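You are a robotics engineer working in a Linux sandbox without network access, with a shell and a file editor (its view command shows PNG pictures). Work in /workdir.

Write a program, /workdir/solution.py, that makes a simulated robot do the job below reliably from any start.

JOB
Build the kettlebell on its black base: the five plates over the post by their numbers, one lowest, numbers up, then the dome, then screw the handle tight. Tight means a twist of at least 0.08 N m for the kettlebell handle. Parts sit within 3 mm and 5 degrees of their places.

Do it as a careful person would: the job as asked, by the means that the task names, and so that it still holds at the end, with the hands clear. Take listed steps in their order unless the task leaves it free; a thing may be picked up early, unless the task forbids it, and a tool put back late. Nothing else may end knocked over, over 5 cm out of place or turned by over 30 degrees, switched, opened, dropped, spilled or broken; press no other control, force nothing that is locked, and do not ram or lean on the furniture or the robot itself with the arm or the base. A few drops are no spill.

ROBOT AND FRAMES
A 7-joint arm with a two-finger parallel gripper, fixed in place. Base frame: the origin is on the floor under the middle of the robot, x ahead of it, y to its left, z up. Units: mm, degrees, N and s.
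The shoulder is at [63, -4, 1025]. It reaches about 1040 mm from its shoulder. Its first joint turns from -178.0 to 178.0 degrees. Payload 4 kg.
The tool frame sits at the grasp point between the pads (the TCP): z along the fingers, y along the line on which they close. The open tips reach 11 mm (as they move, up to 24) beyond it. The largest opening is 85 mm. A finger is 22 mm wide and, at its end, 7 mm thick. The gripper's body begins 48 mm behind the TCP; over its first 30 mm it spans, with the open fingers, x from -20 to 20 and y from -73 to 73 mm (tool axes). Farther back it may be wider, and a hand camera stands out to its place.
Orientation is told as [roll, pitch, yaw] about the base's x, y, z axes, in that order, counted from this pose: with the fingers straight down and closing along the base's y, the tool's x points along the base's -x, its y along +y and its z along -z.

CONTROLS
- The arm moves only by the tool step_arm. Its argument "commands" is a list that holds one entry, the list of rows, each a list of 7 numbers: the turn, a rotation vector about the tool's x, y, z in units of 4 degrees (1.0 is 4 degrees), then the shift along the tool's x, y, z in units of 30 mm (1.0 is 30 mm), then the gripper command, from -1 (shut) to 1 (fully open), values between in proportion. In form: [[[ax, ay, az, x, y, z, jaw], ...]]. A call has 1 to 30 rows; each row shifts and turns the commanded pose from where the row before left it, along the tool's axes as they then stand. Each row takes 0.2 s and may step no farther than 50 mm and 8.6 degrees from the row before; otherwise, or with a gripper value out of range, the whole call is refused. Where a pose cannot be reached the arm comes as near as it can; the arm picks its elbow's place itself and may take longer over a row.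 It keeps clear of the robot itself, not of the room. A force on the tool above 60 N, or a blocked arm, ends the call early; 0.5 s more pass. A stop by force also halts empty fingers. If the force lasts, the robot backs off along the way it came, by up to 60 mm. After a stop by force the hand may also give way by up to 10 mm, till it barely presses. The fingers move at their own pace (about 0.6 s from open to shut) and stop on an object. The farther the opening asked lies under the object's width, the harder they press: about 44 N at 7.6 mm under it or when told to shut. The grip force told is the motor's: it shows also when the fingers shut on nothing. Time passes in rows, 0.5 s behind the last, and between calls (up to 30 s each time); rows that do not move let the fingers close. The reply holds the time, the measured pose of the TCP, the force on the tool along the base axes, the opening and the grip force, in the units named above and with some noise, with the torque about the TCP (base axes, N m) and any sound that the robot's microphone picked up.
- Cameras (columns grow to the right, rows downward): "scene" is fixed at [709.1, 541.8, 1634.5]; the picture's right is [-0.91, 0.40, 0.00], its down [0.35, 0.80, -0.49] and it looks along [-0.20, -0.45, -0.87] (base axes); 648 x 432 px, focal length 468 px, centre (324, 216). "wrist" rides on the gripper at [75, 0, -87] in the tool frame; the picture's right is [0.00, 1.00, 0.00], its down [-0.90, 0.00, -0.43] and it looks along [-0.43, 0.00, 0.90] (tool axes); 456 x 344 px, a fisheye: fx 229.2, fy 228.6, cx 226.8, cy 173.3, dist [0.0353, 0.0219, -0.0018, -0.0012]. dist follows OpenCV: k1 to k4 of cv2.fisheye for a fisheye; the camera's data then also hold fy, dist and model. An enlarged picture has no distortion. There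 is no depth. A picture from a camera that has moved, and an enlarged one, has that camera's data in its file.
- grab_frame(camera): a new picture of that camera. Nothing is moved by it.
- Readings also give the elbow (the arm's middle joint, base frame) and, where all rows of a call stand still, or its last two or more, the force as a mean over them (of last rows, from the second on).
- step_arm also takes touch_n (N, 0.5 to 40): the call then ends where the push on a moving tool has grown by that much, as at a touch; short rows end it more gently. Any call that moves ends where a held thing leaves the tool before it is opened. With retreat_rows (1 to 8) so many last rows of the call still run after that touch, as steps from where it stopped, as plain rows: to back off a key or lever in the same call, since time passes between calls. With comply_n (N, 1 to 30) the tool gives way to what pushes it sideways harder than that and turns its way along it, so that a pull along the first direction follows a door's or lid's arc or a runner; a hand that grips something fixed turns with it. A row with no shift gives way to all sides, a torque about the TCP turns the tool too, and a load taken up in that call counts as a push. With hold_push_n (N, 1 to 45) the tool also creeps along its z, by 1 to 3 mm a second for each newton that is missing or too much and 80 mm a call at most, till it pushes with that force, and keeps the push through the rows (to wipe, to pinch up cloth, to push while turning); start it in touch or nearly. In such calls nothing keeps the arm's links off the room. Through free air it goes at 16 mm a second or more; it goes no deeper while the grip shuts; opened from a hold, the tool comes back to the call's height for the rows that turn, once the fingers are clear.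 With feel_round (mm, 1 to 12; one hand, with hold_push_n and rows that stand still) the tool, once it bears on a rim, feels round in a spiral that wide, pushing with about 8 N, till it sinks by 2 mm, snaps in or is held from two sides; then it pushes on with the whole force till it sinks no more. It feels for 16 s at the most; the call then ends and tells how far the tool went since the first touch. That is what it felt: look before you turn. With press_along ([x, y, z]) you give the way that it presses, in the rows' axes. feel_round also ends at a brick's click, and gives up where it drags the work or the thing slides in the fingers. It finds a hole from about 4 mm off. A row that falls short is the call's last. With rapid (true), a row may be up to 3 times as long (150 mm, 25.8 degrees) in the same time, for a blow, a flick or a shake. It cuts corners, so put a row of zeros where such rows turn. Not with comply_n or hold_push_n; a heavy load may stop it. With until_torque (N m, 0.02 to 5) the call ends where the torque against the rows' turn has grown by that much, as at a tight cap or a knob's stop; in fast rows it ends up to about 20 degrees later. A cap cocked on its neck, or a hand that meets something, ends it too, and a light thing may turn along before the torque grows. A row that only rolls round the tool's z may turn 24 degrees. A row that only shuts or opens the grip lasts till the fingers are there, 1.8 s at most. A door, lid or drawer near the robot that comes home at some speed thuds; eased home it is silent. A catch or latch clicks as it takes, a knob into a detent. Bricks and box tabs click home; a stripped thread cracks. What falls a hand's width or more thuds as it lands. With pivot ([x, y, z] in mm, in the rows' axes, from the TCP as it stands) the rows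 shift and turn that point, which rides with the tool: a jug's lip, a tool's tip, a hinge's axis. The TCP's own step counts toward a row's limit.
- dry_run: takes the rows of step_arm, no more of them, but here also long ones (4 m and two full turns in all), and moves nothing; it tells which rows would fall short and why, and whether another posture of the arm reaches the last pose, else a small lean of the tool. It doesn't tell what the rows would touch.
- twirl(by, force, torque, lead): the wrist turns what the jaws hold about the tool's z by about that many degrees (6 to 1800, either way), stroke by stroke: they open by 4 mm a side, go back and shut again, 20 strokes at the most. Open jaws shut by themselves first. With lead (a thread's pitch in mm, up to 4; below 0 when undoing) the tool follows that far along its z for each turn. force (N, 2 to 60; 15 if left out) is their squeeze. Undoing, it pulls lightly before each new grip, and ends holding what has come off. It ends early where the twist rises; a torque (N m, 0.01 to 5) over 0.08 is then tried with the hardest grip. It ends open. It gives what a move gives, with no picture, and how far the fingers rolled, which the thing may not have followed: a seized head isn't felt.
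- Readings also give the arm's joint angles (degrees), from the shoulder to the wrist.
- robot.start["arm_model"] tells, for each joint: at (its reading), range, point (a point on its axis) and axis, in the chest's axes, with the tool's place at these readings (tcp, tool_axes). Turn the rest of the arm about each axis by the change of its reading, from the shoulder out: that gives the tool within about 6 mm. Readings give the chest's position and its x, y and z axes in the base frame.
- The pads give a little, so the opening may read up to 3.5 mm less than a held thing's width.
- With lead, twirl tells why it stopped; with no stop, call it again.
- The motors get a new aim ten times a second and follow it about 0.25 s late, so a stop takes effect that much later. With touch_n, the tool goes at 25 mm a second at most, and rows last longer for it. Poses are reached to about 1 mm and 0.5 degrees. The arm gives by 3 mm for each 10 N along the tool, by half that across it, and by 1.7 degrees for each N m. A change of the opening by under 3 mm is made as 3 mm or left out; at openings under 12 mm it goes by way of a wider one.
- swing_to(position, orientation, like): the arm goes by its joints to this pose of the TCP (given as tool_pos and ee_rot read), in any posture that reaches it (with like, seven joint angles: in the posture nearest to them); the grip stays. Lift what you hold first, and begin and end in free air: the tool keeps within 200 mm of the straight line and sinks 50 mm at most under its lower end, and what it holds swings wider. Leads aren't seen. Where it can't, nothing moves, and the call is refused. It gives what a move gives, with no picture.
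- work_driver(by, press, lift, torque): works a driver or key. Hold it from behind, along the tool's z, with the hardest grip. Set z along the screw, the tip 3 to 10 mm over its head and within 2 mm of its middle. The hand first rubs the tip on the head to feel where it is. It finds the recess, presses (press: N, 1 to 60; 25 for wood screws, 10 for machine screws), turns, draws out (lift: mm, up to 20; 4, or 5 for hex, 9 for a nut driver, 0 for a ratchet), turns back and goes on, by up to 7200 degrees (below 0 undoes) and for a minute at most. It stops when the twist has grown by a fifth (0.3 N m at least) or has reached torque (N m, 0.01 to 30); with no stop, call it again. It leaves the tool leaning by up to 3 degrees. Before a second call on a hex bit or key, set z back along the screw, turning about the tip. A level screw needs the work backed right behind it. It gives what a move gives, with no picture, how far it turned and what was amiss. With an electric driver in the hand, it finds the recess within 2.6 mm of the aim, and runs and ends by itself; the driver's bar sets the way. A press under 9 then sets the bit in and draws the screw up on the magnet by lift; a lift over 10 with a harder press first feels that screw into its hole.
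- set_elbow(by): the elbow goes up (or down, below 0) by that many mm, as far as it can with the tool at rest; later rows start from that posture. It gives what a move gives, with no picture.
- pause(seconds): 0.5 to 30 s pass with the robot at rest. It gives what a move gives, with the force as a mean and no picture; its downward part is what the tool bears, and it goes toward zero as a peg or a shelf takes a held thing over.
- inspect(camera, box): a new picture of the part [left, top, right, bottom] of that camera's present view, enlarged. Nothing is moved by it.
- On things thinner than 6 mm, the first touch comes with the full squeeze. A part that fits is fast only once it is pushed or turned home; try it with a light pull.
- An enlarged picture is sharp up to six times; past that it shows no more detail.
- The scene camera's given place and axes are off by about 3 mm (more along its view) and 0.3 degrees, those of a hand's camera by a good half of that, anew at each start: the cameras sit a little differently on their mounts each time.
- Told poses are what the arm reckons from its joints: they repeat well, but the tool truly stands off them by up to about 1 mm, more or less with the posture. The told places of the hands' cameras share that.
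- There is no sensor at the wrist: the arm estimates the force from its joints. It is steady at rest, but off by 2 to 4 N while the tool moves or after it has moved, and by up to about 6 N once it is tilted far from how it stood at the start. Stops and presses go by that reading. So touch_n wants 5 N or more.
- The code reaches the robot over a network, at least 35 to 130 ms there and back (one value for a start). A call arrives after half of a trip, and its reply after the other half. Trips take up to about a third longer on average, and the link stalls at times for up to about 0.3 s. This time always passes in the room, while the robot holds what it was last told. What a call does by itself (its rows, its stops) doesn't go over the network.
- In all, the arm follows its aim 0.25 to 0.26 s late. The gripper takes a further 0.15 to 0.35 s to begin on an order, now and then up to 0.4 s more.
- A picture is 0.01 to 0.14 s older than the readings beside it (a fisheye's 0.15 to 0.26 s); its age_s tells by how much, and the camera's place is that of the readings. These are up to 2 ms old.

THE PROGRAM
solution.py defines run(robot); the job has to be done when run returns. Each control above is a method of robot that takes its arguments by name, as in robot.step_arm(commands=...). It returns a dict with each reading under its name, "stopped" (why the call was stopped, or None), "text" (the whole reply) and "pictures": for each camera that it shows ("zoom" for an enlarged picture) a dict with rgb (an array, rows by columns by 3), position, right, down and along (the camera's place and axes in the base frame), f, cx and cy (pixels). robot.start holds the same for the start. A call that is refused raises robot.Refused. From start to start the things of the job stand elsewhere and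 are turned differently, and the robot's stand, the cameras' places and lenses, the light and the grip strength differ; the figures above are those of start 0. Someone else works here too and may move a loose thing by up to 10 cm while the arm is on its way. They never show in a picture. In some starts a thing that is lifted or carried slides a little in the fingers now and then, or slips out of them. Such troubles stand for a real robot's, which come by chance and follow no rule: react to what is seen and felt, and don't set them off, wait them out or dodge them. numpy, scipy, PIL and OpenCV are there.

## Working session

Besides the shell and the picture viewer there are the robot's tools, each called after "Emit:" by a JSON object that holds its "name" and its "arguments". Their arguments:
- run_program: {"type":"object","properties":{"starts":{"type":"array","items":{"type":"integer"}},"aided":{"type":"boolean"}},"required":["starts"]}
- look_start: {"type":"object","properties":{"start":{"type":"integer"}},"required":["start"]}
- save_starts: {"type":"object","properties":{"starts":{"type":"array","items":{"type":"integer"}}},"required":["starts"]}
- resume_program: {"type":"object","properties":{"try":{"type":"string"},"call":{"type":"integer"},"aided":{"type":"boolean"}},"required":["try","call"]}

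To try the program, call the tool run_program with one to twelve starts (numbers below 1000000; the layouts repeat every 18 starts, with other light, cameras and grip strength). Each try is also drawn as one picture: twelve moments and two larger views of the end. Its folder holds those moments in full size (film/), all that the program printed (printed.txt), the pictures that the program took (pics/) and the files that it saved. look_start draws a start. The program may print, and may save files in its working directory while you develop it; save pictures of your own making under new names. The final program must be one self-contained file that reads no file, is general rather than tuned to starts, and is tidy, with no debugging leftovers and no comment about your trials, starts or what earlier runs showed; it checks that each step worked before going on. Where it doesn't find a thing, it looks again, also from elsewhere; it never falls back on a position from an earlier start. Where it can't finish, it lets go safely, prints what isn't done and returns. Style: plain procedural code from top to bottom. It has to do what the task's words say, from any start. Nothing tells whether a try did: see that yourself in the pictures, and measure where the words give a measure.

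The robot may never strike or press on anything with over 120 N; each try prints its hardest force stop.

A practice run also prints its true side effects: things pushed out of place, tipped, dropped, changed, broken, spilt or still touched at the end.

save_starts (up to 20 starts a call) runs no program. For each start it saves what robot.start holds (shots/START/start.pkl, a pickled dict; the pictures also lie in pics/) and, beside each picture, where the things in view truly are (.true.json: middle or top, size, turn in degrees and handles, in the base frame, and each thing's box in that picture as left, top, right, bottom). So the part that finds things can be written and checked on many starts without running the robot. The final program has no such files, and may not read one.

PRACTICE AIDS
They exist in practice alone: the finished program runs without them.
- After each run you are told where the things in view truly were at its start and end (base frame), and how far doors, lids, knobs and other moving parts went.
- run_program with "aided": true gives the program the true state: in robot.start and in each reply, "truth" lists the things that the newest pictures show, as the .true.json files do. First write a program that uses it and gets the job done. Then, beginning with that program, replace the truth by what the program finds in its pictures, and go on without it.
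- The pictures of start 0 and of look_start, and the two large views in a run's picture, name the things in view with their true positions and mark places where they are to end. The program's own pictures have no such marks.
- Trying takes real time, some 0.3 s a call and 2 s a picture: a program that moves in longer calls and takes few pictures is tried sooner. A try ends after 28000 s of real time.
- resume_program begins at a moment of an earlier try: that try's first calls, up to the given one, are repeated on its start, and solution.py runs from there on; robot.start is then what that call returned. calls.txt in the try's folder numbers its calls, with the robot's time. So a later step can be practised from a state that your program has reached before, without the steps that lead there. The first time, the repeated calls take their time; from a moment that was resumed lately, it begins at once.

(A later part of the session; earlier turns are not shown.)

```bash
cd /workdir; cat dev/act.py
```

```text
# ---------------------------------------------------------------- moving the hand
# A hand pose has the tool's axes, and its origin at GRIP_POINT between the fingertips. Its heading is the
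# direction in which the camera stands out; its lean is a level vector, as long as the angle of the fingers.

def hand_axes(heading, lean):
    """The tool's axes for a heading and a lean."""
    return turn(np.cross(unit(lean), Z), np.linalg.norm(lean)) @ turn(Z, heading - 180) @ FINGERS_DOWN


def heading_and_lean(pose):
    lean = (180 - tilt_of(pose)) * unit(pose[:3, 2] * [1, 1, 0])
    return bearing(hand_axes(0, np.zeros(3)) @ hand_axes(0, lean).T @ pose[:3, 0]), lean


def leaning_hand(position, heading, lean=LOOKING_LEAN):
    return pose_of(position, hand_axes(heading, lean * direction(heading)))


def azimuth(arm, point):
    return bearing(point - arm.shoulder)


def tool_pose(reading):
    axes = Rotation.from_euler('xyz', reading['ee_rot'], degrees=True).as_matrix() @ FINGERS_DOWN
    return pose_of(reading['tool_pos'], axes)


def hand_pose(arm):
    return tool_pose(arm.reading) @ pose_of(GRIP_POINT)


def within_reach(arm, pose):
    """The pose, with the fingers leaning outward as far as the arm's length demands."""
    axis = np.cross(direction(azimuth(arm, pose[:3, 3])), Z)
    for angle in range(0, 30):
        eased = pose_of(pose[:3, 3], turn(axis, angle) @ pose[:3, :3])
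        if np.linalg.norm(place(eased, WRIST) - arm.shoulder) < REACH:
            return eased
    raise Mishap('a place is out of reach')


def clearance(arm, pose, opening, but=None):
    """The gap between the hand at a pose and what stands about; the fingertips may rest on the counter."""
    y = opening / 2
    finger = np.array([(11, y + 7, 0, -8), (-11, y + 7, 0, -8), (0, y + 5, -24, 12), (0, y + 18, -48, 15),
                       (0, y / 2 + 37, -70, 15), (0, 54, -92, 15)])
    balls = np.vstack([BODY_BALLS, finger, finger * [1, -1, 1, 1]])
    centres, radii = place(pose, balls[:, :3]), balls[:, 3]
    gap = np.min(centres[:, 2] - radii - COUNTER)
    for name, part in arm.known.items():
        if name != but:
            shape = shape_of(name)
            if name == 'base':
                shape = np.r_[shape, edge([(0, 0, 0), (0, 0, POST_HEIGHT - 4)], tube=6)]
            distance = np.linalg.norm(centres[:, None] - place(part, shape[:, :3]), axis=2)
            gap = min(gap, np.min(distance - radii[:, None] - np.abs(shape[:, 6])))
    return gap


def send(arm, rows, **options):
    """Run rows of turn (degrees) and shift (mm) along the tool's axes; tells whether they were stopped."""
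    jaw = arm.opening / 42.5 - 1
    rows = [[*(float(v) / 4 for v in row[:3]), *(float(v) / 30 for v in row[3:]), float(jaw)] for row in rows]
    stopped = None
    while rows and not stopped:
        arm.reading = arm.robot.step_arm(commands=[rows[:30]], **options)
        rows, stopped = rows[30:], arm.reading['stopped']
    if arm.held and arm.reading['width'] < arm.held.width - 8:
        arm.fallen[arm.held.name] = middle_of(arm.held.name, held_pose(arm))
        arm.held = None
        raise Mishap('the part slipped out of the fingers')
    if stopped and not options:
        raise Mishap(stopped)
    return bool(stopped)


def move(arm, goal, step=40.0, **options):
    """Move the hand's grip point straight to a pose, turning it the way that spares the last joint."""
    here = hand_pose(arm)
    (head0, lean0), (head1, lean1) = heading_and_lean(here), heading_and_lean(goal)
    out0, out1 = azimuth(arm, here[:3, 3]), azimuth(arm, goal[:3, 3])
    head0, head1 = out0 + wrap(head0 - out0), out1 + wrap(head1 - out1)
    shift = goal[:3, 3] - here[:3, 3]
    count = max(np.linalg.norm(shift) / step, (abs(head1 - head0) + np.linalg.norm(lean1 - lean0)) / 8)
    pace = np.ones(int(count) + 1) if options or count < 1 else np.r_[0.5, np.ones(int(count)), 0.5]
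    rows = []
    for share in np.cumsum(pace) / pace.sum():
        there = pose_of(goal[:3, 3] - (1 - share) * shift,
                        hand_axes(head0 + share * (head1 - head0), lean0 + share * (lean1 - lean0)))
        change = pose_of(GRIP_POINT) @ np.linalg.inv(here) @ there @ pose_of(-GRIP_POINT)
        rows.append([*Rotation.from_matrix(change[:3, :3]).as_rotvec(degrees=True), *change[:3, 3]])
        here = there
    stopped = send(arm, rows if options else rows + [np.zeros(6)], **options)
    if not options and np.linalg.norm(hand_pose(arm)[:3, 3] - goal[:3, 3]) > 12:
        raise Mishap('the arm fell short of a pose')
    return stopped


def settle(arm, goal, step=40.0):
    """Move to a pose and take up what the arm's friction and sag leave over."""
    for _ in range(4):
        move(arm, goal, step)
        error = np.linalg.inv(goal) @ hand_pose(arm)
        if np.linalg.norm(error[:3, 3]) < 0.6 and Rotation.from_matrix(error[:3, :3]).magnitude() < np.radians(0.6):
            break


def travel(arm, goal, step=40.0):
    """Rise clear of the post, then go over to a pose."""
    here = hand_pose(arm)
    if here[2, 3] < TRAVEL - 10 and apart(goal[:3, 3], here[:3, 3]) > 25:
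        move(arm, within_reach(arm, at_height(here, TRAVEL)), step)
    move(arm, within_reach(arm, goal), step)


def unfold(arm):
    """Swing to the first viewpoint, into the posture with the elbow up and the wrist bent down."""
    here = hand_pose(arm)
    if here[2, 3] < COUNTER + 250:
        drawn_in = min(60, np.linalg.norm(here[:2, 3]) - 400) * direction(azimuth(arm, here[:3, 3]))
        rise(arm)
        move(arm, within_reach(arm, shifted(at_height(here, COUNTER + 260), -drawn_in)))
    goal = leaning_hand(VIEWPOINTS[0], 0) @ pose_of(-GRIP_POINT)
    angles = Rotation.from_matrix(goal[:3, :3] @ FINGERS_DOWN).as_euler('xyz', degrees=True)
    arm.reading = arm.robot.swing_to(position=goal[:3, 3].tolist(), orientation=angles.tolist(),
                                     like=[azimuth(arm, goal[:3, 3]), 0, 0, 100, 0, 50, 0])


def straighten(arm):
    """Unfold the arm if its elbow has swung far out or its wrist has flipped over."""
    joints = arm.reading['joint angles']
    if abs(joints[2]) > 60 or abs(joints[4]) > 70 or joints[5] < 0:
        unfold(arm)


def lower(arm, height, slack=3.0, step=2.5):
    """Go down gently till something is touched within slack of a height or below; returns the height reached."""
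    start = hand_pose(arm)
    for push in (6, 9):
        if not move(arm, at_height(start, height - slack - 7), step, touch_n=push):
            return -np.inf
        if hand_pose(arm)[2, 3] < height + slack:
            break
    return hand_pose(arm)[2, 3]


def set_opening(arm, opening):
    """Shut the fingers (0), or open them and so let go of what they hold."""
    arm.opening = opening
    if opening:
        arm.held = None
    send(arm, [np.zeros(6)] * 2)


# ---------------------------------------------------------------- looking

def photograph(arm, points):
    """An enlarged picture from the hand's camera that takes in these points."""
    tool = tool_pose(arm.reading)
    eye = tool @ arm.mount
    uv = project(dict(arm.lens, right=eye[:3, 0], down=eye[:3, 1], along=eye[:3, 2], position=eye[:3, 3]), points)
    size = np.array(arm.lens['rgb'].shape[1::-1])
    low = uv.min(0).clip(0, size - 60)
    box = [*low, *uv.max(0).clip(low + 60, size)]
    cam = dict(arm.robot.inspect(camera='wrist', box=[int(v) for v in box])['pictures']['zoom'])
    cam.update(position=cam['position'] + tool[:3, :3] @ arm.offset, tool=tool, width=arm.reading['width'],
               log=cv2.GaussianBlur(np.log(cam['rgb'].astype(np.float32) + 12), (0, 0), 0.8))
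    return cam


def around(point, radius):
    return point + np.array(arc(radius, 0))


def follow_leads(arm, views, name, rests, loose=False):
    """Take a closer look at the likeliest places of a part in these pictures; returns its pose or None."""
    leads = [lead for cam, area in views for lead in likely_poses(cam, name, rests, *area)]
    tried, best = [], (None, 0.64)
    for _, lead in sorted(leads, key=lambda lead: -lead[0]):
        middle = middle_of(name, lead)
        if best[1] < 0.78 and len(tried) < 4 and all(np.linalg.norm(middle - other) > 40 for other in tried):
            tried.append(middle)
            cam = photograph(arm, around(middle, 110))
            pose, share = spot(cam, name, rests, middle[:2] - 45, middle[:2] + 45, loose)
            note('lead', name, np.round(middle), loose, round(share, 2), None if pose is None else (np.round(middle_of(name, pose), 1), round(tilt_of(pose))))
            if share > best[1]:
                best = pose, share
    return best[0]


def search_counter(arm, views, name, height):
    """A part's pose from pictures of the whole counter, or None; a fallen one may also be propped or on the stack."""
    rests, loose = resting(name, height), name in arm.fallen and height == COUNTER
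    if name != 'handle':
        pose, share = max((spot(cam, name, rests, *area) for cam, area in views), key=lambda found: found[1])
        note('search', name, round(share, 2), None if pose is None else np.round(middle_of(name, pose)))
        if share > (0.7 if loose else 0.55):
            return pose
    pose = follow_leads(arm, views, name, rests) if name == 'handle' or not loose else None
    if pose is None and loose:
        lost = np.array([*arm.fallen[name][:2], COUNTER])
        space = np.r_[around(lost, 200), around(lost + (ABOVE_HANDLE - COUNTER) * Z * (name == 'handle'), 90)]
        view = photograph(arm, space), (lost[:2] - 140, lost[:2] + 140)
        pose = follow_leads(arm, [view], name, fallen_poses(name, seat_height(len(arm.stacked))), loose=True)
    return pose


def survey(arm, wanted, height=COUNTER):
    """Look over the whole counter, from one viewpoint after another, till the wanted parts are found."""
    beside_stack = [post_top(arm) + [-30, side, 125] for side in (-170, 170)] if 'base' in arm.known else []
    for viewpoint in VIEWPOINTS + beside_stack:
        travel(arm, at_height(hand_pose(arm), max(hand_pose(arm)[2, 3], TRAVEL + 30)))
        move(arm, leaning_hand(viewpoint, 0))
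        views = [(photograph(arm, [(u, v, COUNTER) for u in np.linspace(low[0] - 30, high[0] + 60, 3)
                                   for v in (low[1] - 60, high[1] + 60)]), (low, high)) for low, high in AREAS]
        found = {name: search_counter(arm, views, name, height) for name in wanted}
        arm.known.update({name: pose for name, pose in found.items() if pose is not None})
        wanted = [name for name, pose in found.items() if pose is None]
        if not wanted:
            return
    raise Mishap(f'cannot find {wanted}')


def look_at(arm, name, height=COUNTER):
    """From where the hand is, find a part near its last known place; returns its pose and the picture."""
    last, rests = middle_of(name, arm.known[name]), resting(name, height)
    loose = name in arm.fallen and height == COUNTER
    for reach in (25, 120):
        cam = photograph(arm, around(last, 65 + reach))
        pose, share = spot(cam, name, rests + [arm.known[name]] * loose, last[:2] - reach, last[:2] + reach, loose)
        note('look', name, reach, round(share, 2), None if pose is None else (np.round(middle_of(name, pose), 1), round(tilt_of(pose))))
        if share > 0.6:
            arm.known[name] = pose
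            return pose, cam
    if height == COUNTER and name != 'base':
        del arm.known[name]
    raise Mishap(f'{name} is no longer where it was')


def calibrate(arm, name):
    """Find how far the camera sits off its told place, by viewing one plate from three headings."""
    if name not in arm.known:
        survey(arm, [name])
    rows, seen = [], []
    for swing in (-75, 75, 0):
        middle = arm.known[name][:3, 3]
        travel(arm, leaning_hand([middle[0], middle[1], TRAVEL], azimuth(arm, middle) + swing))
        pose, cam = look_at(arm, name)
        seen.append(fit([cam], name, pose, rise=10, start=1.5)[0][:3, 3] - COUNTER * Z)
        rows.append(np.c_[X, Y, -cam['tool'][:3, :3]])
    rows, seen = np.vstack(rows), np.concatenate(seen)
    solution = np.linalg.lstsq(rows, seen, rcond=None)[0]
    note('calibrate', np.round(solution, 1), np.round(rows @ solution - seen, 1))
    if np.abs(rows @ solution - seen).max() > 2:
        raise Mishap('the views of the plate disagree')
    arm.offset = arm.offset + solution[2:]
    arm.known[name][:3, 3] = [*solution[:2], COUNTER]


def seat_height(count):
    """The height of the stack's top with so many parts on the base."""
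    return COUNTER + BASE_HEIGHT + PLATE_HEIGHT * min(count, 5) + DOME_HEIGHT * (count > 5)


def top_of_stack(arm):
    """The name of the stack's top part and the height on which it rests."""
    return (arm.stacked[-1], seat_height(len(arm.stacked) - 1)) if arm.stacked else ('base', COUNTER)


def move_stack_to(arm, point):
    """Note a new place for the base and all that sits on it."""
    for name, height in zip(['base', *arm.stacked], [COUNTER, *map(seat_height, range(6))]):
        arm.known[name] = pose_of([point[0], point[1], height], arm.known.get(name, np.eye(4))[:3, :3])


def find_stack(arm):
    """Search the counter for the stack, by its top part."""
    name, height = top_of_stack(arm)
    survey(arm, [name], height)
    move_stack_to(arm, arm.known[name][:3, 3])


def check_stack(arm):
    """With an empty hand over the post: see that the top part sits round the post, and note where that is."""
    name, height = top_of_stack(arm)
    post = arm.known['base'][:3, 3]
    travel(arm, leaning_hand([post[0], post[1], TRAVEL + 10], azimuth(arm, post)))
    pose, cam = look_at(arm, name, height)
    if apart(pose[:3, 3], post) > 8:
        post = pose[:3, 3]
        move_stack_to(arm, post)
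        travel(arm, leaning_hand([post[0], post[1], TRAVEL + 10], azimuth(arm, post)))
        pose, cam = look_at(arm, name, height)
    if name != 'dome':
        pose, _ = fit([cam], name, pose, rise=10, start=1.5)
    tip = find_tip(cam, np.array([*pose[:2, 3], COUNTER + POST_HEIGHT]))
    note('stack', name, np.round(pose[:3, 3], 1), height, tip if tip is None else np.round(tip, 1))
    if tip is None or apart(tip, pose[:3, 3]) > 2.5 or not -4 < pose[2, 3] - height < 7.5:
        raise Mishap(f'{name} does not sit round the post')
    move_stack_to(arm, tip)


# ---------------------------------------------------------------- picking up

def corner_grip(point, heading, lean):
    """A leaning hand with the lower corners of its fingertips beside a point, to take a low part as deep as can be."""
    corner = point + np.interp(lean, [0, 28, 32, TIPPING_LEAN], [-11, -2, -2, 2]) * direction(heading)
    return leaning_hand(corner, heading, lean) @ pose_of(FINGER_WIDTH / 2 * X)


def plate_grips(name, level, use):
    """Through both windows; or, only to shift the plate, by the rim outside one window."""
    band = PLATE_RADIUS[name] - WINDOW_WALL
    for heading in bearing(level[:3, 0]) + np.array([90, -90]):
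< truncated lines 317-695 >
...gap + seat > COUNTER + POST_HEIGHT - 3:
            press_down(arm, 3, feel_round=4)
        else:
            press_down(arm, 5, comply_n=4)
    raise Mishap(f'{arm.held.name} did not go down the post')


def landed_on_post(arm, name):
    """Find a part that was lost; tells whether it sits in its place on the stack after all."""
    survey(arm, [name])
    pose, post = arm.known[name], post_top(arm)
    if abs(pose[2, 3] - seat_height(len(arm.stacked))) > 9 or tilt_of(pose) > 10:
        return False
    arm.stacked.append(name)
    move_stack_to(arm, pose[:3, 3])
    try:
        check_stack(arm)
        return True
    except Mishap:
        arm.stacked.pop()
        move_stack_to(arm, post)
        arm.known[name] = pose
        return False


def stack_part(arm, name):
    """Put a plate or the dome over the post, taking it anew if it sits badly in the hand, and check the result."""
    if name in arm.stacked:
        arm.stacked.pop()
        arm.fallen[name] = arm.known.pop(name)[:3, 3]
    if name in arm.fallen:
        if name not in arm.known and landed_on_post(arm, name):
            return
    elif not arm.stack_seen:
        find_post(arm)
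    if name == 'dome' and dome_is_upside_down(arm):
        turn_dome_over(arm)
    for allowed_slide in (2.3, 2.3, 2.3, 7, 7):
        pick_up(arm, name, 'stack')
        if arm.held.use == 'stack' and bring_beside_stack(arm) < allowed_slide:
            break
        (tip_over if arm.held.use == 'tip' else lay_out)(arm)
    else:
        raise Mishap(f'{name} cannot be taken the right way')
    if not aim_at_post(arm):
        arm.stack_seen = False
        find_stack(arm)
        if not aim_at_post(arm):
            raise Mishap('the post is not under the hole')
    slide_down_post(arm)
    pose = held_pose(arm)
    move(arm, shifted(hand_pose(arm), Z))
    set_opening(arm, arm.held.opening)
    arm.stacked.append(name)
    arm.known[name] = pose
    check_stack(arm)
    arm.stack_seen = True


# ---------------------------------------------------------------- the handle

def upend_handle(arm):
    """Roll the handle, held as it lay, about its bar and stand it on its hub."""
    home, target = arm.held.home, free_place(arm, 'handle')
    heading = heading_and_lean(hand_pose(arm))[0]
    side = np.sign(np.cross(direction(heading), -home[:3, 2])[2])
    goals = [pose_of(target, turn(Z, bearing(home[:3, 0]) + azimuth(arm, target) + side * swing - heading))
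             for swing in (35, 50, 20)]
    goal = max(goals, key=lambda goal: min(clearance(arm, shifted(hand_at(arm, goal), 30 * Z), 44), 30))
    note('upend', side, [round(clearance(arm, shifted(hand_at(arm, g), 30 * Z), 44)) for g in goals])
    move(arm, shifted(hand_pose(arm), 70 * Z), 20)
    move(arm, shifted(hand_at(arm, goal), 24 * Z), 20)
    see_held(arm)
    set_down(arm, goal)
    hand = hand_pose(arm)
    move(arm, shifted(hand, -45 * unit(hand[:3, 2] * [1, 1, 0])), 15)
    unfold(arm)


def stand_handle_ready(arm):
    """Get the handle to stand on its hub in a free place, where it can be taken from straight above."""
    if 'handle' not in arm.known:
        survey(arm, ['handle'])
    for _ in range(4):
        pose = arm.known['handle']
        in_place = lies_level('handle', pose) and apart(middle_of('handle', pose), free_place(arm, 'handle')) < 70
        if in_place and tilt_of(pose) < 45:
            return
        pick_up(arm, 'handle', 'upend' if in_place else 'shift')
        (upend_handle if arm.held.use == 'upend' and tilt_of(arm.held.home) > 45 else lay_out)(arm)
    raise Mishap('the handle cannot be stood up')


def twist(arm, angle, per_row=6.0, **options):
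    """Turn the hand clockwise about its axis, following the thread down; tells whether the torque stopped it."""
    count = int(np.ceil(abs(angle) / per_row))
    return send(arm, [[0, 0, angle / count, 0, 0, PITCH * angle / count / 360]] * count, **options)


def swing_left(arm):
    """How much farther the hand may turn clockwise."""
    return wrap(heading_and_lean(hand_pose(arm))[0] - azimuth(arm, post_top(arm))) - STROKE_END


def hold_handle_over_post(arm):
    """Take the upright handle, hold it just over the post and see that neither has moved."""
    stand_handle_ready(arm)
    find_post(arm)
    pick_up(arm, 'handle', 'screw')
    if tilt_of(arm.held.home) > 45 or arm.held.use != 'screw':
        raise Mishap('the handle does not stand ready')
    post = post_top(arm)
    heading = azimuth(arm, post) + STROKE_END + FIRST_STROKE
    carry(arm, hand_for(arm, from_post(arm, 165, 0), heading))
    for point in (from_post(arm, 120, 22), post + 22 * Z):
        move(arm, within_reach(arm, hand_for(arm, point, heading)), 25)
    settle(arm, hand_for(arm, post + 14 * Z, heading))
    cam, planned = photograph(arm, around(post + 40 * Z, 70)), held_pose(arm)
    pose, share = best_fit([cam], 'handle', planned, rise=0.5, lean=0.3)
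    dome, seen = best_fit([dict(cam, tube=spine_of(pose))], 'dome', arm.known['dome'], rise=0.5)
    note('over post', round(share, 2), np.round(pose[:3, 3] - planned[:3, 3], 1), round(seen, 2), np.round(dome[:2, 3] - post[:2], 1))
    if seen < 0.5 or apart(dome[:3, 3], post) > 4:
        arm.stack_seen = False
        raise Mishap('the stack is not under the handle')
    if share < 0.55 or apart(pose[:3, 3], planned[:3, 3]) > 6:
        raise Mishap('the handle has slid in the fingers')


def thread_holds(arm):
    """Pull lightly at the handle; tells whether it stayed on the post."""
    before = hand_pose(arm)[2, 3]
    send(arm, [[0, 0, 0, 0, 0, -3]] * 5 + [np.zeros(6)] * 2, touch_n=30)
    note('pull', round(hand_pose(arm)[2, 3] - before, 1), arm.reading['force'])
    if hand_pose(arm)[2, 3] > before + 4 and arm.reading['force'][2] > -11:
        return False
    send(arm, [[0, 0, 0, 0, 0, 3]] * 3, touch_n=30)
    return True


def start_thread(arm):
    """Set the handle on the post, feeling for the hole if need be, and turn it till the thread holds it."""
    hold_handle_over_post(arm)
    above, post = hand_pose(arm), post_top(arm)
    for feel in (False, True):
        landed = lower(arm, above[2, 3] - 14 - THREAD_LEAD_IN, 5)
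        note('on post', np.round(held_pose(arm)[:3, 3] - post, 1), arm.reading['force'])
        if landed == -np.inf:
            arm.stack_seen = False
            raise Mishap('the handle missed the post')
        if feel and held_pose(arm)[2, 3] > post[2] - 3:
            press_down(arm, 3, feel_round=5)
            note('felt', np.round(held_pose(arm)[:3, 3] - post, 1), arm.reading['force'])
        twist(arm, swing_left(arm), hold_push_n=8, until_torque=0.6)
        note('first stroke', round(swing_left(arm)), np.round(held_pose(arm)[:3, 3] - post, 1), arm.reading['force'])
        if thread_holds(arm):
            return let_go_of_bar(arm)
        move(arm, at_height(hand_pose(arm), above[2, 3]), 10)
        settle(arm, above)
    raise Mishap('the thread did not catch')


def let_go_of_bar(arm):
    """Open the fingers, note how the handle on the post is turned, and rise above it."""
    hand = hand_pose(arm)
    arm.known['handle'] = pose_of(post_top(arm) - (THREAD_LEAD_IN + 4) * Z, turn(Z, heading_and_lean(hand)[0]))
    set_opening(arm, 50)
    move(arm, within_reach(arm, at_height(hand, ABOVE_HANDLE)), 20)


def see_handle_on_post(arm):
    """From the side, find how the handle stands on the post; returns the gap between it and the dome."""
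    post, last = post_top(arm), arm.known['handle']
    outward = azimuth(arm, post)
    heading = max((outward - 90, outward + 90), key=lambda h: abs((direction(h) - direction(outward)) @ last[:3, 1]))
    view = post - 110 * direction(outward) + 35 * direction(heading)
    move(arm, within_reach(arm, at_height(hand_pose(arm), ABOVE_HANDLE)))
    move(arm, leaning_hand([*view[:2], ABOVE_HANDLE], heading, 0))
    cam = photograph(arm, around(middle_of('handle', last), 85))
    for yaws in ([0], range(-90, 90, 12)):
        fits = [best_fit([cam], 'handle', last @ pose_of(np.zeros(3), turn(Z, yaw)), rise=5) for yaw in yaws]
        pose, share = max(fits, key=lambda found: found[1])
        sight, off = middle_of('handle', pose) - cam['position'], post - pose[:3, 3]
        pose = shifted(pose, sight * (off[:2] @ sight[:2]) / (sight[:2] @ sight[:2]))
        note('on the post', round(share, 2), np.round(off, 1), np.round(pose[:3, 3] - [*post[:2], seat_height(6)], 1),
             round(wrap(bearing(pose[:3, 0]) - bearing(last[:3, 0])), 1))
        if share > 0.55 and np.linalg.norm(off[:2]) < 8 and apart(pose[:3, 3], post) < 3.5:
            arm.known['handle'] = pose_of([*post[:2], pose[2, 3]], pose[:3, :3])
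            return pose[2, 3] - seat_height(6)
    find_stack(arm)
    arm.known['handle'] = pose_of([*post_top(arm)[:2], last[2, 3]], last[:3, :3])
    raise Mishap('the handle is not seen on the post')


def grip_bar(arm):
    """Grip the handle on the post from the heading that leaves the longest stroke."""
    straighten(arm)
    post, pose = post_top(arm), arm.known['handle']
    start = azimuth(arm, post) + STROKE_END + 85
    axes = hand_axes(start + (bearing(pose[:3, 0]) - start) % 180, np.zeros(3))
    grip = pose_of(place(pose, (BAR_HEIGHT - BAR_DEPTH) * Z), axes)
    move(arm, within_reach(arm, at_height(grip, ABOVE_HANDLE)))
    settle(arm, at_height(grip, ABOVE_HANDLE - 8))
    if move(arm, grip, 5, touch_n=15):
        raise Mishap('the fingers did not get down beside the bar')
    set_opening(arm, 0)
    if abs(arm.reading['width'] - BAR_WIDTH) > 3:
        raise Mishap('the grip on the bar failed')


def standing_torque(arm):
    """The torque about the vertical, as a mean of a few readings at rest."""
    readings = [arm.robot.pause(seconds=0.5)['torque'][2] for _ in range(4)]
    note('torque', readings)
    return np.mean(readings)


def turn_home(arm):
    """Turn on a little from a stop and open the fingers; returns the torque that the handle was bearing."""
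    twist(arm, 12, 1.5)
    loaded = standing_torque(arm)
    set_opening(arm, 50)
    return loaded - standing_torque(arm)


def tighten(arm):
    """Screw the handle down, stroke by stroke, till it bears a firm twist and is seen to sit on the dome."""
    see_handle_on_post(arm)
    for _ in range(12):
        grip_bar(arm)
        stopped = twist(arm, swing_left(arm), until_torque=0.3)
        note('stroke', stopped, round(swing_left(arm), 1), arm.reading['force'], arm.reading['torque'], arm.reading['width'])
        tight = stopped and turn_home(arm) > TIGHT_TORQUE
        let_go_of_bar(arm)
        if tight and see_handle_on_post(arm) < 2.5:
            return
    raise Mishap('the handle does not get tight')


# ---------------------------------------------------------------- the job

def set_up(robot):
    """What the program keeps in mind.

    known: the poses of the parts as last seen; stacked: the parts on the base; fallen: where parts were lost;
    places: where the plates lay; far_side: how far out the hand may stand without nearing the furniture;
    blocked: grips that failed; offset: the camera's error on its mount.
    """
    start = robot.start
    lens = start['pictures']['wrist']
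    eye = pose_of(lens['position'], np.c_[lens['right'], lens['down'], lens['along']])
    shoulder = np.array(start['chest position']) + [start['arm_model']['point'][0][0], 0, 0]
    return SimpleNamespace(robot=robot, reading=start, lens=lens, mount=np.linalg.inv(tool_pose(start)) @ eye,
                           offset=np.zeros(3), shoulder=shoulder, opening=85, held=None, known={}, stacked=[],
                           places=[], far_side=np.inf, blocked=[], fallen={}, stack_seen=False)


def find_parts(arm):
    """Look the counter over; what is missed now is sought again when its turn comes."""
    unfold(arm)
    try:
        survey(arm, [*PLATE_RADIUS, 'base', 'dome', 'handle'])
    except Mishap as trouble:
        print(trouble)
    arm.places = [arm.known[name][:3, 3].copy() for name in PLATE_RADIUS if name in arm.known]
    if not arm.places:
        raise Mishap('no plate is to be seen')
    arm.far_side = max(middle_of(name, pose)[0] + (112 if name == 'base' else 52) for name, pose in arm.known.items())
    arm.stack_seen = 'base' in arm.known


def fetch_stack(arm):
    """Lift the base a little by its post and bring it near enough for an upright hand."""
    post, outward = post_top(arm), azimuth(arm, post_top(arm))
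    shift = (FARTHEST_POST - 20 - apart(post, arm.shoulder)) * direction(outward)
    grip = corner_grip(post - 12 * Z, outward, LOOKING_LEAN)
    arm.opening = 30
    settle(arm, shifted(grip, 20 * Z))
    if move(arm, grip, 5, touch_n=12):
        raise Mishap('the fingers did not get down beside the post')
    set_opening(arm, 0)
    if arm.reading['width'] < 8:
        raise Mishap('the grip on the post failed')
    for step in (10 * Z, 10 * Z + shift, shift):
        move(arm, shifted(grip, step), 6)
    note('fetch', arm.reading['width'], arm.reading['force'])
    set_opening(arm, 40)
    rise(arm)
    move_stack_to(arm, post + shift)


def find_post(arm):
    """Make sure where the post stands, and that it is within reach."""
    if not arm.stack_seen:
        find_stack(arm)
    arm.stack_seen = False
    check_stack(arm)
    if apart(post_top(arm), arm.shoulder) > FARTHEST_POST:
        fetch_stack(arm)
        check_stack(arm)
    arm.stack_seen = True


def draw_back(arm):
    """After a mishap: set down what is held, free the fingers and rise clear."""
    try:
        if arm.held:
            lay_out(arm)
    except Mishap:
        if arm.held:
            arm.fallen[arm.held.name] = held_pose(arm)[:3, 3]
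            lower(arm, COUNTER)
    set_opening(arm, max(arm.opening, min(arm.reading['width'] + 12, 85)))
    rise(arm)
    straighten(arm)


def attempt(arm, task, step, *arguments):
    """Try a step till it works, a few times at most, drawing back after each mishap."""
    for _ in range(TRIES):
        try:
            step(arm, *arguments)
            return True
        except (Mishap, arm.robot.Refused) as trouble:
            print(f'{task}: {trouble}')
        for _ in range(3):
            try:
                draw_back(arm)
                break
            except (Mishap, arm.robot.Refused) as trouble:
                print(f'drawing back: {trouble}')
    return False


def run(robot):
    arm = set_up(robot)
    steps = [('find the parts', find_parts), ('calibrate the camera', calibrate, 1), ('find the post', find_post),
             *((f'stack plate {number}', stack_part, number) for number in PLATE_RADIUS),
             ('put on the dome', stack_part, 'dome'), ('start the handle on its thread', start_thread),
             ('screw the handle tight', tighten), ('move the hand clear', unfold)]
    while steps and attempt(arm, *steps[0]):
        steps.pop(0)
    print('Not done: ' + ', '.join(step[0] for step in steps) if steps else 'The kettlebell is built.')
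```

```bash
cd /workdir; sed -n 310,700p dev/act.py
```

```text
    return leaning_hand(corner, heading, lean) @ pose_of(FINGER_WIDTH / 2 * X)


def plate_grips(name, level, use):
    """Through both windows; or, only to shift the plate, by the rim outside one window."""
    band = PLATE_RADIUS[name] - WINDOW_WALL
    for heading in bearing(level[:3, 0]) + np.array([90, -90]):
        for lean in (32, 30, 28, 0, TIPPING_LEAN):
            fits = lean == TIPPING_LEAN if use == 'tip' else 28 <= lean <= 32
            yield Grip(corner_grip(level[:3, 3], heading, lean), HUB_WIDTH, HUB_WIDTH + 9, use if fits else 'shift')
        camera_below = corner_grip(level[:3, 3], heading, 32) @ pose_of(np.zeros(3), turn(Z, 180))
        yield Grip(camera_below, HUB_WIDTH, HUB_WIDTH + 9, 'shift')
        for lean, side in product((0, 32), (1, -1)):
            rim = place(level, side * (WINDOW_WALL + band / 2) * X)
            yield Grip(corner_grip(rim, heading, lean), band, band + 12, 'shift')


def dome_grips(level, outward):
    """By the boss, from any side."""
    for swing, lean in product(range(-140, 141, 20), (32, 30, 28, 0)):
        pose = corner_grip(place(level, DOME_SHOULDER * Z), outward + swing, lean)
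        yield Grip(pose, BOSS_WIDTH, BOSS_WIDTH + 8.5, 'stack' if lean else 'shift')


def tube_grip(point, heading, lean, use):
    """A grip round the tube of the lying handle, with the fingertips down to the counter."""
    axes = hand_axes(heading, lean)
    corner = np.abs(axes[2, :2]) @ [FINGER_WIDTH / 2, BAR_WIDTH / 2 + 6 + FINGER_THICKNESS]
    pose = pose_of(point + axes[:, 2] * (COUNTER + corner - point[2]) / axes[2, 2], axes)
    return Grip(pose, BAR_WIDTH, BAR_WIDTH + 11.5, use)


def handle_grips(level, outward, use):
    """By the bar; or, only to shift the lying handle, by a side of its ring."""
    bar, hub = place(level, BAR_HEIGHT * Z), -unit(level[:3, 2] * [1, 1, 0])
    for heading in bearing(level[:3, 0]) + np.array([0, 180]):
        off = np.radians(outward - heading)
        lean = 28 * np.cos(off) * direction(heading)
        if tilt_of(level) < 45:
            for share, fit_for in ((0, use), (1, 'shift')):
                pose = pose_of(bar - BAR_DEPTH * Z, hand_axes(heading, share * lean))
                yield Grip(pose, BAR_WIDTH, BAR_WIDTH + 11.5, fit_for)
            continue
        yield tube_grip(bar, heading, HANDLE_ROLL * hub, use)
        yield tube_grip(bar, heading, lean + HANDLE_ROLL * np.sin(off) * direction(heading + 90), 'shift')
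        for side, share in product((1, -1), (0, 1)):
            along = bearing(place(level, [side * 49.2, 0, 71.2]) - place(level, [side * 44.8, 0, 50]))
            along += 180 * (wrap(heading - bearing(level[:3, 0])) ** 2 > 1)
            lean = share * 28 * np.cos(np.radians(outward - along)) * direction(along)
            yield tube_grip(place(level, [side * 47, 0, 60.5]), along, lean, 'last resort')


def grips_on(arm, name, pose, use):
    """The ways to take a part that lies at a pose; those that don't serve the wanted use can only shift it."""
    level, outward = levelled(name, pose), azimuth(arm, middle_of(name, pose))
    grips = (handle_grips(level, outward, use) if name == 'handle' else
             dome_grips(level, outward) if name == 'dome' else plate_grips(name, level, use))
    return [grip._replace(pose=pose @ np.linalg.inv(level) @ grip.pose) for grip in grips]


def awkwardness(arm, pose, opening, but=None):
    """A cost of a hand's pose; above UNREACHABLE it cannot be taken."""
    heading, lean = heading_and_lean(pose)
    swing, gap = abs(wrap(heading - azimuth(arm, pose[:3, 3]))), clearance(arm, pose, opening, but)
    stretch = np.linalg.norm(place(pose, WRIST) - arm.shoulder)
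    failed = sum(np.abs(pose - other)[:3].max(0) @ [40, 40, 40, 1] < 25 for other in arm.blocked)
    beyond = np.max(place(pose, BODY_BALLS[:, :3])[:, 0] + BODY_BALLS[:, 3]) - arm.far_side
    slant = np.linalg.norm(lean)
    possible = swing < 155 and slant < 72 and gap > -8 and NEAREST < stretch < REACH + 4
    return (swing + 20 * max(0, 8 - gap) + 300 * (gap < 1) + 400 * failed + 10 * max(0, slant - 56)
            + 5 * max(0, beyond) + UNREACHABLE * (not possible))


def choose_grip(arm, name, pose, use):
    """The best grip on a part, and its place in the list of grips."""
    grips = grips_on(arm, name, pose, use)
    costs = [round(awkwardness(arm, grip.pose, grip.opening, name), -1) + 300 * (grip.use != use) for grip in grips]
    return grips[np.argmin(costs)], np.argmin(costs)


def view_part(arm, name, use):
    """Go over a part and look at it, following it if it has moved; returns its pose and the picture."""
    straighten(arm)
    if name not in arm.known:
        survey(arm, [name])
    for _ in range(3):
        last, up = middle_of(name, arm.known[name]), upward(name, arm.known[name])
        grip, _ = choose_grip(arm, name, arm.known[name], use)
        view = leaning_hand([*last[:2], max(TRAVEL, last[2] + 85)], heading_and_lean(grip.pose)[0])
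        if name == 'handle':
            aside = 110 * grip.pose[:3, 1] * np.sign(grip.pose[:3, 1] @ (arm.shoulder - last))
            view = at_height(shifted(grip.pose, aside * (tilt_of(arm.known[name]) < 45)), view[2, 3] + 10)
        elif name == 'dome' and up[2] < 0.75:
            view = shifted(grip.pose, 60 * up + 20 * Z)
        arm.opening = grip.opening
        travel(arm, at_height(view, max(view[2, 3], last[2] + 85)))
        if view[2, 3] < last[2] + 85:
            move(arm, within_reach(arm, view))
        pose, cam = look_at(arm, name)
        if np.linalg.norm(middle_of(name, pose) - last) < 20:
            return pose, cam
    raise Mishap(f'{name} does not keep still')


def approach(arm, name, use):
    """Choose a grip, bring the hand close over it and look again; returns the part's pose and the grip."""
    pose, cam = view_part(arm, name, use)
    if name in PLATE_RADIUS and read_number(cam, pose) == 0:
        use = 'tip'
    grip, choice = choose_grip(arm, name, pose, use)
    note('choice', name, choice, grip.use, round(awkwardness(arm, grip.pose, grip.opening, name)), round(clearance(arm, grip.pose, grip.opening, name), 1))
    if awkwardness(arm, grip.pose, grip.opening, name) > UNREACHABLE:
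        raise Mishap(f'{name} cannot be reached')
    arm.opening, upright = grip.opening, name == 'handle' and tilt_of(pose) < 45
    near = within_reach(arm, shifted(grip.pose, (48 if upright else 32) * upward(name, pose)))
    if np.abs(near - hand_pose(arm))[:3, :3].max() > 0.15 or not lies_level(name, pose):
        move(arm, within_reach(arm, at_height(near, max(hand_pose(arm)[2, 3], near[2, 3]))))
    move(arm, near)
    close = photograph(arm, around(middle_of(name, pose), 75))
    cams = [cam, close] if name == 'handle' or not lies_level(name, pose) else [close]
    pose, share = fit(cams, name, pose, rise=5, lean=5, start=3)
    note('free', name, round(share, 2), np.round(middle_of(name, pose), 1), round(tilt_of(pose), 1))
    if lies_level(name, pose):
        pose, share = fit(cams, name, levelled(name, pose), rise=0.5, start=2)
    note('close', name, round(share, 2), np.round(middle_of(name, pose), 1))
    if share < 0.5:
        raise Mishap(f'{name} is not under the fingers')
    arm.known[name] = pose
    return pose, grips_on(arm, name, pose, use)[choice]


def upward(name, pose):
    """The direction that would be straight up if the part lay level."""
    return pose[:3, :3] @ levelled(name, pose)[2, :3]


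def pick_up(arm, name, use):
    """Grip a part as deep as it goes; arm.held.use tells what the grip that could be had is good for."""
    pose, grip = approach(arm, name, use)
    upright = name == 'handle' and tilt_of(pose) < 45
    up, spare = upward(name, pose), 2.0 if name == 'dome' else 0.5
    settle(arm, shifted(grip.pose, (36 if upright else 18) * up))
    arm.blocked.append(grip.pose)
    if lies_level(name, pose) and not upright:
        short = lower(arm, grip.pose[2, 3]) - grip.pose[2, 3]
        move(arm, shifted(grip.pose, (np.clip(short, -4, 20) + spare) * up))
    else:
        move(arm, shifted(grip.pose, spare * up), 3, touch_n=8)
        short = (hand_pose(arm)[:3, 3] - grip.pose[:3, 3]) @ up - spare
    note('touch', name, round(short, 1))
    if abs(short) > 4:
        raise Mishap(f'the fingers did not get down beside {name}')
    set_opening(arm, 0)
    note('grip', name, arm.reading['width'], round(grip.width, 1), np.round(hand_pose(arm)[:3, 3] - grip.pose[:3, 3], 1))
    if abs(arm.reading['width'] - grip.width) > 3:
        raise Mishap(f'the grip on {name} failed')
    arm.blocked.pop()
    inside = np.linalg.inv(hand_pose(arm)) @ pose
    inside[1, 3] = (np.linalg.inv(grip.pose) @ pose)[1, 3]
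    arm.held = SimpleNamespace(name=name, width=arm.reading['width'], opening=grip.opening, use=grip.use,
                               inside=inside, home=levelled(name, pose))
    del arm.known[name]
    if name == 'dome' and 'handle' in arm.known:
        away = min((pose[:3, 3] - spine_of(arm.known['handle'])) * [1, 1, 0], key=np.linalg.norm)
        if np.linalg.norm(away) < 60:
            move(arm, shifted(hand_pose(arm), (62 - np.linalg.norm(away)) * unit(away) + 2 * Z), 4)


def held_pose(arm):
    return hand_pose(arm) @ arm.held.inside


def hand_for(arm, position, heading):
    """The hand's pose that holds the part level with its origin at a position."""
    axes = leaning_hand(position, heading, LOOKING_LEAN * (arm.held.name != 'handle'))[:3, :3]
    axes = rotation_between(axes @ arm.held.inside[:3, 2], Z) @ axes
    return pose_of(position - axes @ arm.held.inside[:3, 3], axes)


def see_held(arm):
    """Measure how the held part sits in the hand; returns the picture."""
    name, pose = arm.held.name, held_pose(arm)
    cam = photograph(arm, around(middle_of(name, pose), 72 if name == 'handle' else 62))
    pose, share = best_fit([cam], name, pose, rise=4, lean=4)
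    inside = np.linalg.inv(cam['tool'] @ pose_of(GRIP_POINT)) @ pose
    note('held', name, round(share, 2), np.round(inside[:3, 3] - arm.held.inside[:3, 3], 1),
         np.round(Rotation.from_matrix(inside[:3, :3] @ arm.held.inside[:3, :3].T).as_rotvec(degrees=True), 1))
    if share < 0.5:
        raise Mishap(f'cannot see how {name} sits in the hand')
    arm.held.inside = inside
    return cam


def hand_at(arm, pose):
    """The hand's pose that puts the held part at a pose."""
    return pose @ np.linalg.inv(arm.held.inside)


def rise(arm):
    """Go straight up, till the fingers and what they hold are clear of the post."""
    hand = hand_pose(arm)
    hanging = max(0, hand[2, 3] - lowest_point(arm.held.name, held_pose(arm)) - 12) if arm.held else 0
    if hand[2, 3] < TRAVEL + hanging:
        move(arm, within_reach(arm, at_height(hand, TRAVEL + hanging)), 20)


def carry(arm, goal):
    """Bring the hand over a pose, with the held part as low as what stands along the way allows."""
    name, ends = arm.held.name, (hand_pose(arm), goal)
    path = np.linspace(*(middle_of(name, hand @ arm.held.inside) for hand in ends), 30)
    berth = 155 if name == 'handle' else 122
    tops = [highest_point(other, pose) for other, pose in arm.known.items()
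            if apart(path, middle_of(other, pose)).min() < berth]
    hanging = max(hand[2, 3] - lowest_point(name, hand @ arm.held.inside) for hand in ends)
    height = max(ends[0][2, 3], max([COUNTER + LYING_HEIGHT, *tops]) + 16 + hanging)
    for hand in ends:
        move(arm, within_reach(arm, at_height(hand, height)), 25)


def set_down(arm, goal):
    """Lower the held part at a pose on the counter till it bears, and open the fingers."""
    name, hand = arm.held.name, hand_at(arm, goal)
    settle(arm, shifted(hand, 16 * Z), 20)
    short = lower(arm, hand[2, 3], 12) - hand[2, 3]
    note('set down', name, round(short, 1))
    if abs(short) > 6:
        arm.fallen[name] = middle_of(name, goal)
    if short < -12:
        lower(arm, COUNTER)
    move(arm, shifted(hand_pose(arm), 0.7 * Z))
    set_opening(arm, arm.held.opening + 12 * (name == 'handle'))
    arm.known[name] = goal


def free_place(arm, name):
    """Of the places where the plates lay at first, a near and empty one that is well clear of the stack."""
    others = [middle_of(other, pose) for other, pose in arm.known.items() if other != name]

    def merit(point):
        room = apart(others, point).min()
        return (min(apart(point, post_top(arm)), 300) - 0.3 * abs(point[1] + 100)
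                - max(0, apart(point, arm.shoulder) - 540) - 20 * max(0, 125 - room))

    return max((point + [x, y, 0] for point in arm.places for x in (20, 0) for y in (0, -30, 30)), key=merit)


def lay_out(arm):
    """Set the held part down in a free place, level and turned so that it is easy to take."""
    name, home, target = arm.held.name, arm.held.home, free_place(arm, arm.held.name)
    goals = []
    for swing in (0, 180) if name == 'handle' else (40, 140, 220, 320):
        goal = pose_of(home[:3, 3], turn(Z, azimuth(arm, target) + swing - bearing(home[:3, 0])) @ home[:3, :3])
        goals.append(shifted(goal, (target - middle_of(name, goal)) * [1, 1, 0]))
    goal = min(goals, key=lambda goal: awkwardness(arm, hand_at(arm, goal), arm.held.opening))
    carry(arm, hand_at(arm, goal))
    set_down(arm, goal)
    rise(arm)


def tip_over(arm):
    """Roll a plate that is held number down past the upright, stand it on its rim and let it sink over."""
    name, target = arm.held.name, free_place(arm, arm.held.name)
    ends = [leaning_hand(target + 40 * (Z - direction(heading)), heading, 5 - TIPPING_LEAN)
            for heading in azimuth(arm, target) + np.array([90, -90])]
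    end = max(ends, key=lambda hand: np.linalg.norm(place(hand, -150 * Z) - post_top(arm))
              - 20 * max(0, 20 - clearance(arm, hand, 43)))
    rise(arm)
    heading = heading_and_lean(end)[0]
    move(arm, leaning_hand([*end[:2, 3], TRAVEL], heading, TIPPING_LEAN), 25)
    move(arm, at_height(end, TRAVEL))
    goal = end @ arm.held.inside
    set_down(arm, shifted(goal, (COUNTER - lowest_point(name, goal)) * Z))
    del arm.known[name]
    arm.fallen[name] = target
    move(arm, shifted(hand_pose(arm), 100 * direction(heading) - 12 * Z), 8)
    move(arm, at_height(hand_pose(arm), TRAVEL + 60))
    unfold(arm)


def dome_is_upside_down(arm):
    """Lying on its boss, the dome shows its rim well above the counter, away from the stack."""
    pose = arm.known.get('dome')
    return (pose is not None and lowest_point('dome', pose) > COUNTER + 12
            and apart(pose[:3, 3], post_top(arm)) > 60)


def turn_dome_over(arm):
    """Pinch the rim of the upturned dome, draw it to a free place and tip it over its far edge."""
    middle = at_height(view_part(arm, 'dome', 'stack')[0], COUNTER)[:3, 3]
    arm.fallen['dome'] = arm.known.pop('dome')[:3, 3]
    path = [(0, -46, 25, 50), (0, -21, 25, 50), (0, -5, 44, 50), (0.4, -10, 56, 35), (0.8, -20, 64, 22),
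            (1, -25, 72, 5), (1, 55, 73, -24), (1, 80, 105, -24)]
    shift = free_place(arm, 'dome') - middle
    ways = [[pose_of(middle + share * shift + ahead * direction(way) + height * Z,
                     hand_axes(way + side, lean * direction(way))) for share, ahead, height, lean in path]
            for way, side in product(azimuth(arm, middle) + np.arange(-60, 61, 20), (90, -90))]
    hands = min(ways, key=lambda hands: sum(awkwardness(arm, shifted(hand, 8 * Z), 36) for hand in hands))
    arm.opening = 36
    move(arm, at_height(hands[0], TRAVEL))
    settle(arm, hands[0], 20)
    for hand, opening in zip(hands[1:], (36, 0, 0, 0, 0, 36, 36)):
        move(arm, within_reach(arm, hand), 5)
        set_opening(arm, opening)
        note('dome pinch', arm.reading['width'], arm.reading['force'])
    arm.fallen['dome'] = middle + shift
    unfold(arm)
    survey(arm, ['dome'])
    if dome_is_upside_down(arm):
        raise Mishap('the dome still lies upside down')


# ---------------------------------------------------------------- plates and dome

def post_top(arm):
    return np.array([*arm.known['base'][:2, 3], COUNTER + POST_HEIGHT])


def from_post(arm, distance, height):
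    """A point on the held part's side of the post, no farther from it than the part is."""
    away = (held_pose(arm)[:3, 3] - post_top(arm)) * [1, 1, 0]
    return post_top(arm) + height * Z + min(np.linalg.norm(away), distance) * unit(away)


def bring_beside_stack(arm):
    """Carry the held part to the stack's side; returns how far it has slid or tilted in the fingers (mm)."""
    side, outward = from_post(arm, 165, 0), azimuth(arm, post_top(arm))
    to_post = wrap(bearing(post_top(arm) - side) - outward)
    carry(arm, hand_for(arm, side, outward + to_post - np.clip(to_post, -55, 55)))
    before = arm.held.inside
    see_held(arm)
    change = np.linalg.inv(before) @ arm.held.inside
    note('slide', round(-change[2, 3], 1), round(tilt_of(change), 1))
    return max(-change[2, 3], 0.45 * tilt_of(change))


def lift_over_post(arm):
    """See whether the stack still stands where it did, and lift the held part over the post."""
    (name, height), post = top_of_stack(arm), post_top(arm)
    try:
        seen = look_at(arm, name, height)[0][:3, 3]
        move_stack_to(arm, seen if apart(seen, post) > 6 else post)
        beside = from_post(arm, 85, 14)
    except Mishap:
        beside = from_post(arm, 400, 14)
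    for point in (beside, post_top(arm) + 14 * Z):
        move(arm, hand_for(arm, point, azimuth(arm, post_top(arm))), 25)


def aim_at_post(arm):
    """Bring the held part's hole just over the post, by sighting the post through it."""
    lift_over_post(arm)
    heading, blind = azimuth(arm, post_top(arm)), 0
    for _ in range(7):
        settle(arm, hand_for(arm, post_top(arm) + 14 * Z, heading))
        cam = see_held(arm)
        tip = find_tip(cam, post_top(arm), (arm.held.name, held_pose(arm)))
        if tip is None:
            blind += 1
            if blind > 1:
                return False
            continue
        move_stack_to(arm, tip)
        note('aim', np.round(tip, 1), np.round(held_pose(arm)[:3, 3] - tip, 1), round(tilt_of(held_pose(arm)), 1))
        if apart(held_pose(arm)[:3, 3], tip) < 2 and tilt_of(held_pose(arm)) < 2.5:
            settle(arm, hand_for(arm, tip + 5 * Z, heading))
            return True
    return False


def press_down(arm, count, **options):
    """Push gently straight down for so many rows."""
    send(arm, [np.zeros(6)] * count, hold_push_n=10, press_along=(-hand_pose(arm)[2, :3]).tolist(), **options)


def slide_down_post(arm):
    """Lower the held part along the post till it rests on the stack."""
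    seat = seat_height(len(arm.stacked))
    for _ in range(4):
        lower(arm, hand_pose(arm)[2, 3] - held_pose(arm)[2, 3] + seat, step=3.5)
        gap = held_pose(arm)[2, 3] - seat
        note('down', round(gap, 1), arm.reading['force'])
        if -3.5 < gap < 11:
            return
        if gap < 0:
            break
        if gap + seat > COUNTER + POST_HEIGHT - 3:
            press_down(arm, 3, feel_round=4)
        else:
            press_down(arm, 5, comply_n=4)
    raise Mishap(f'{arm.held.name} did not go down the post')
```

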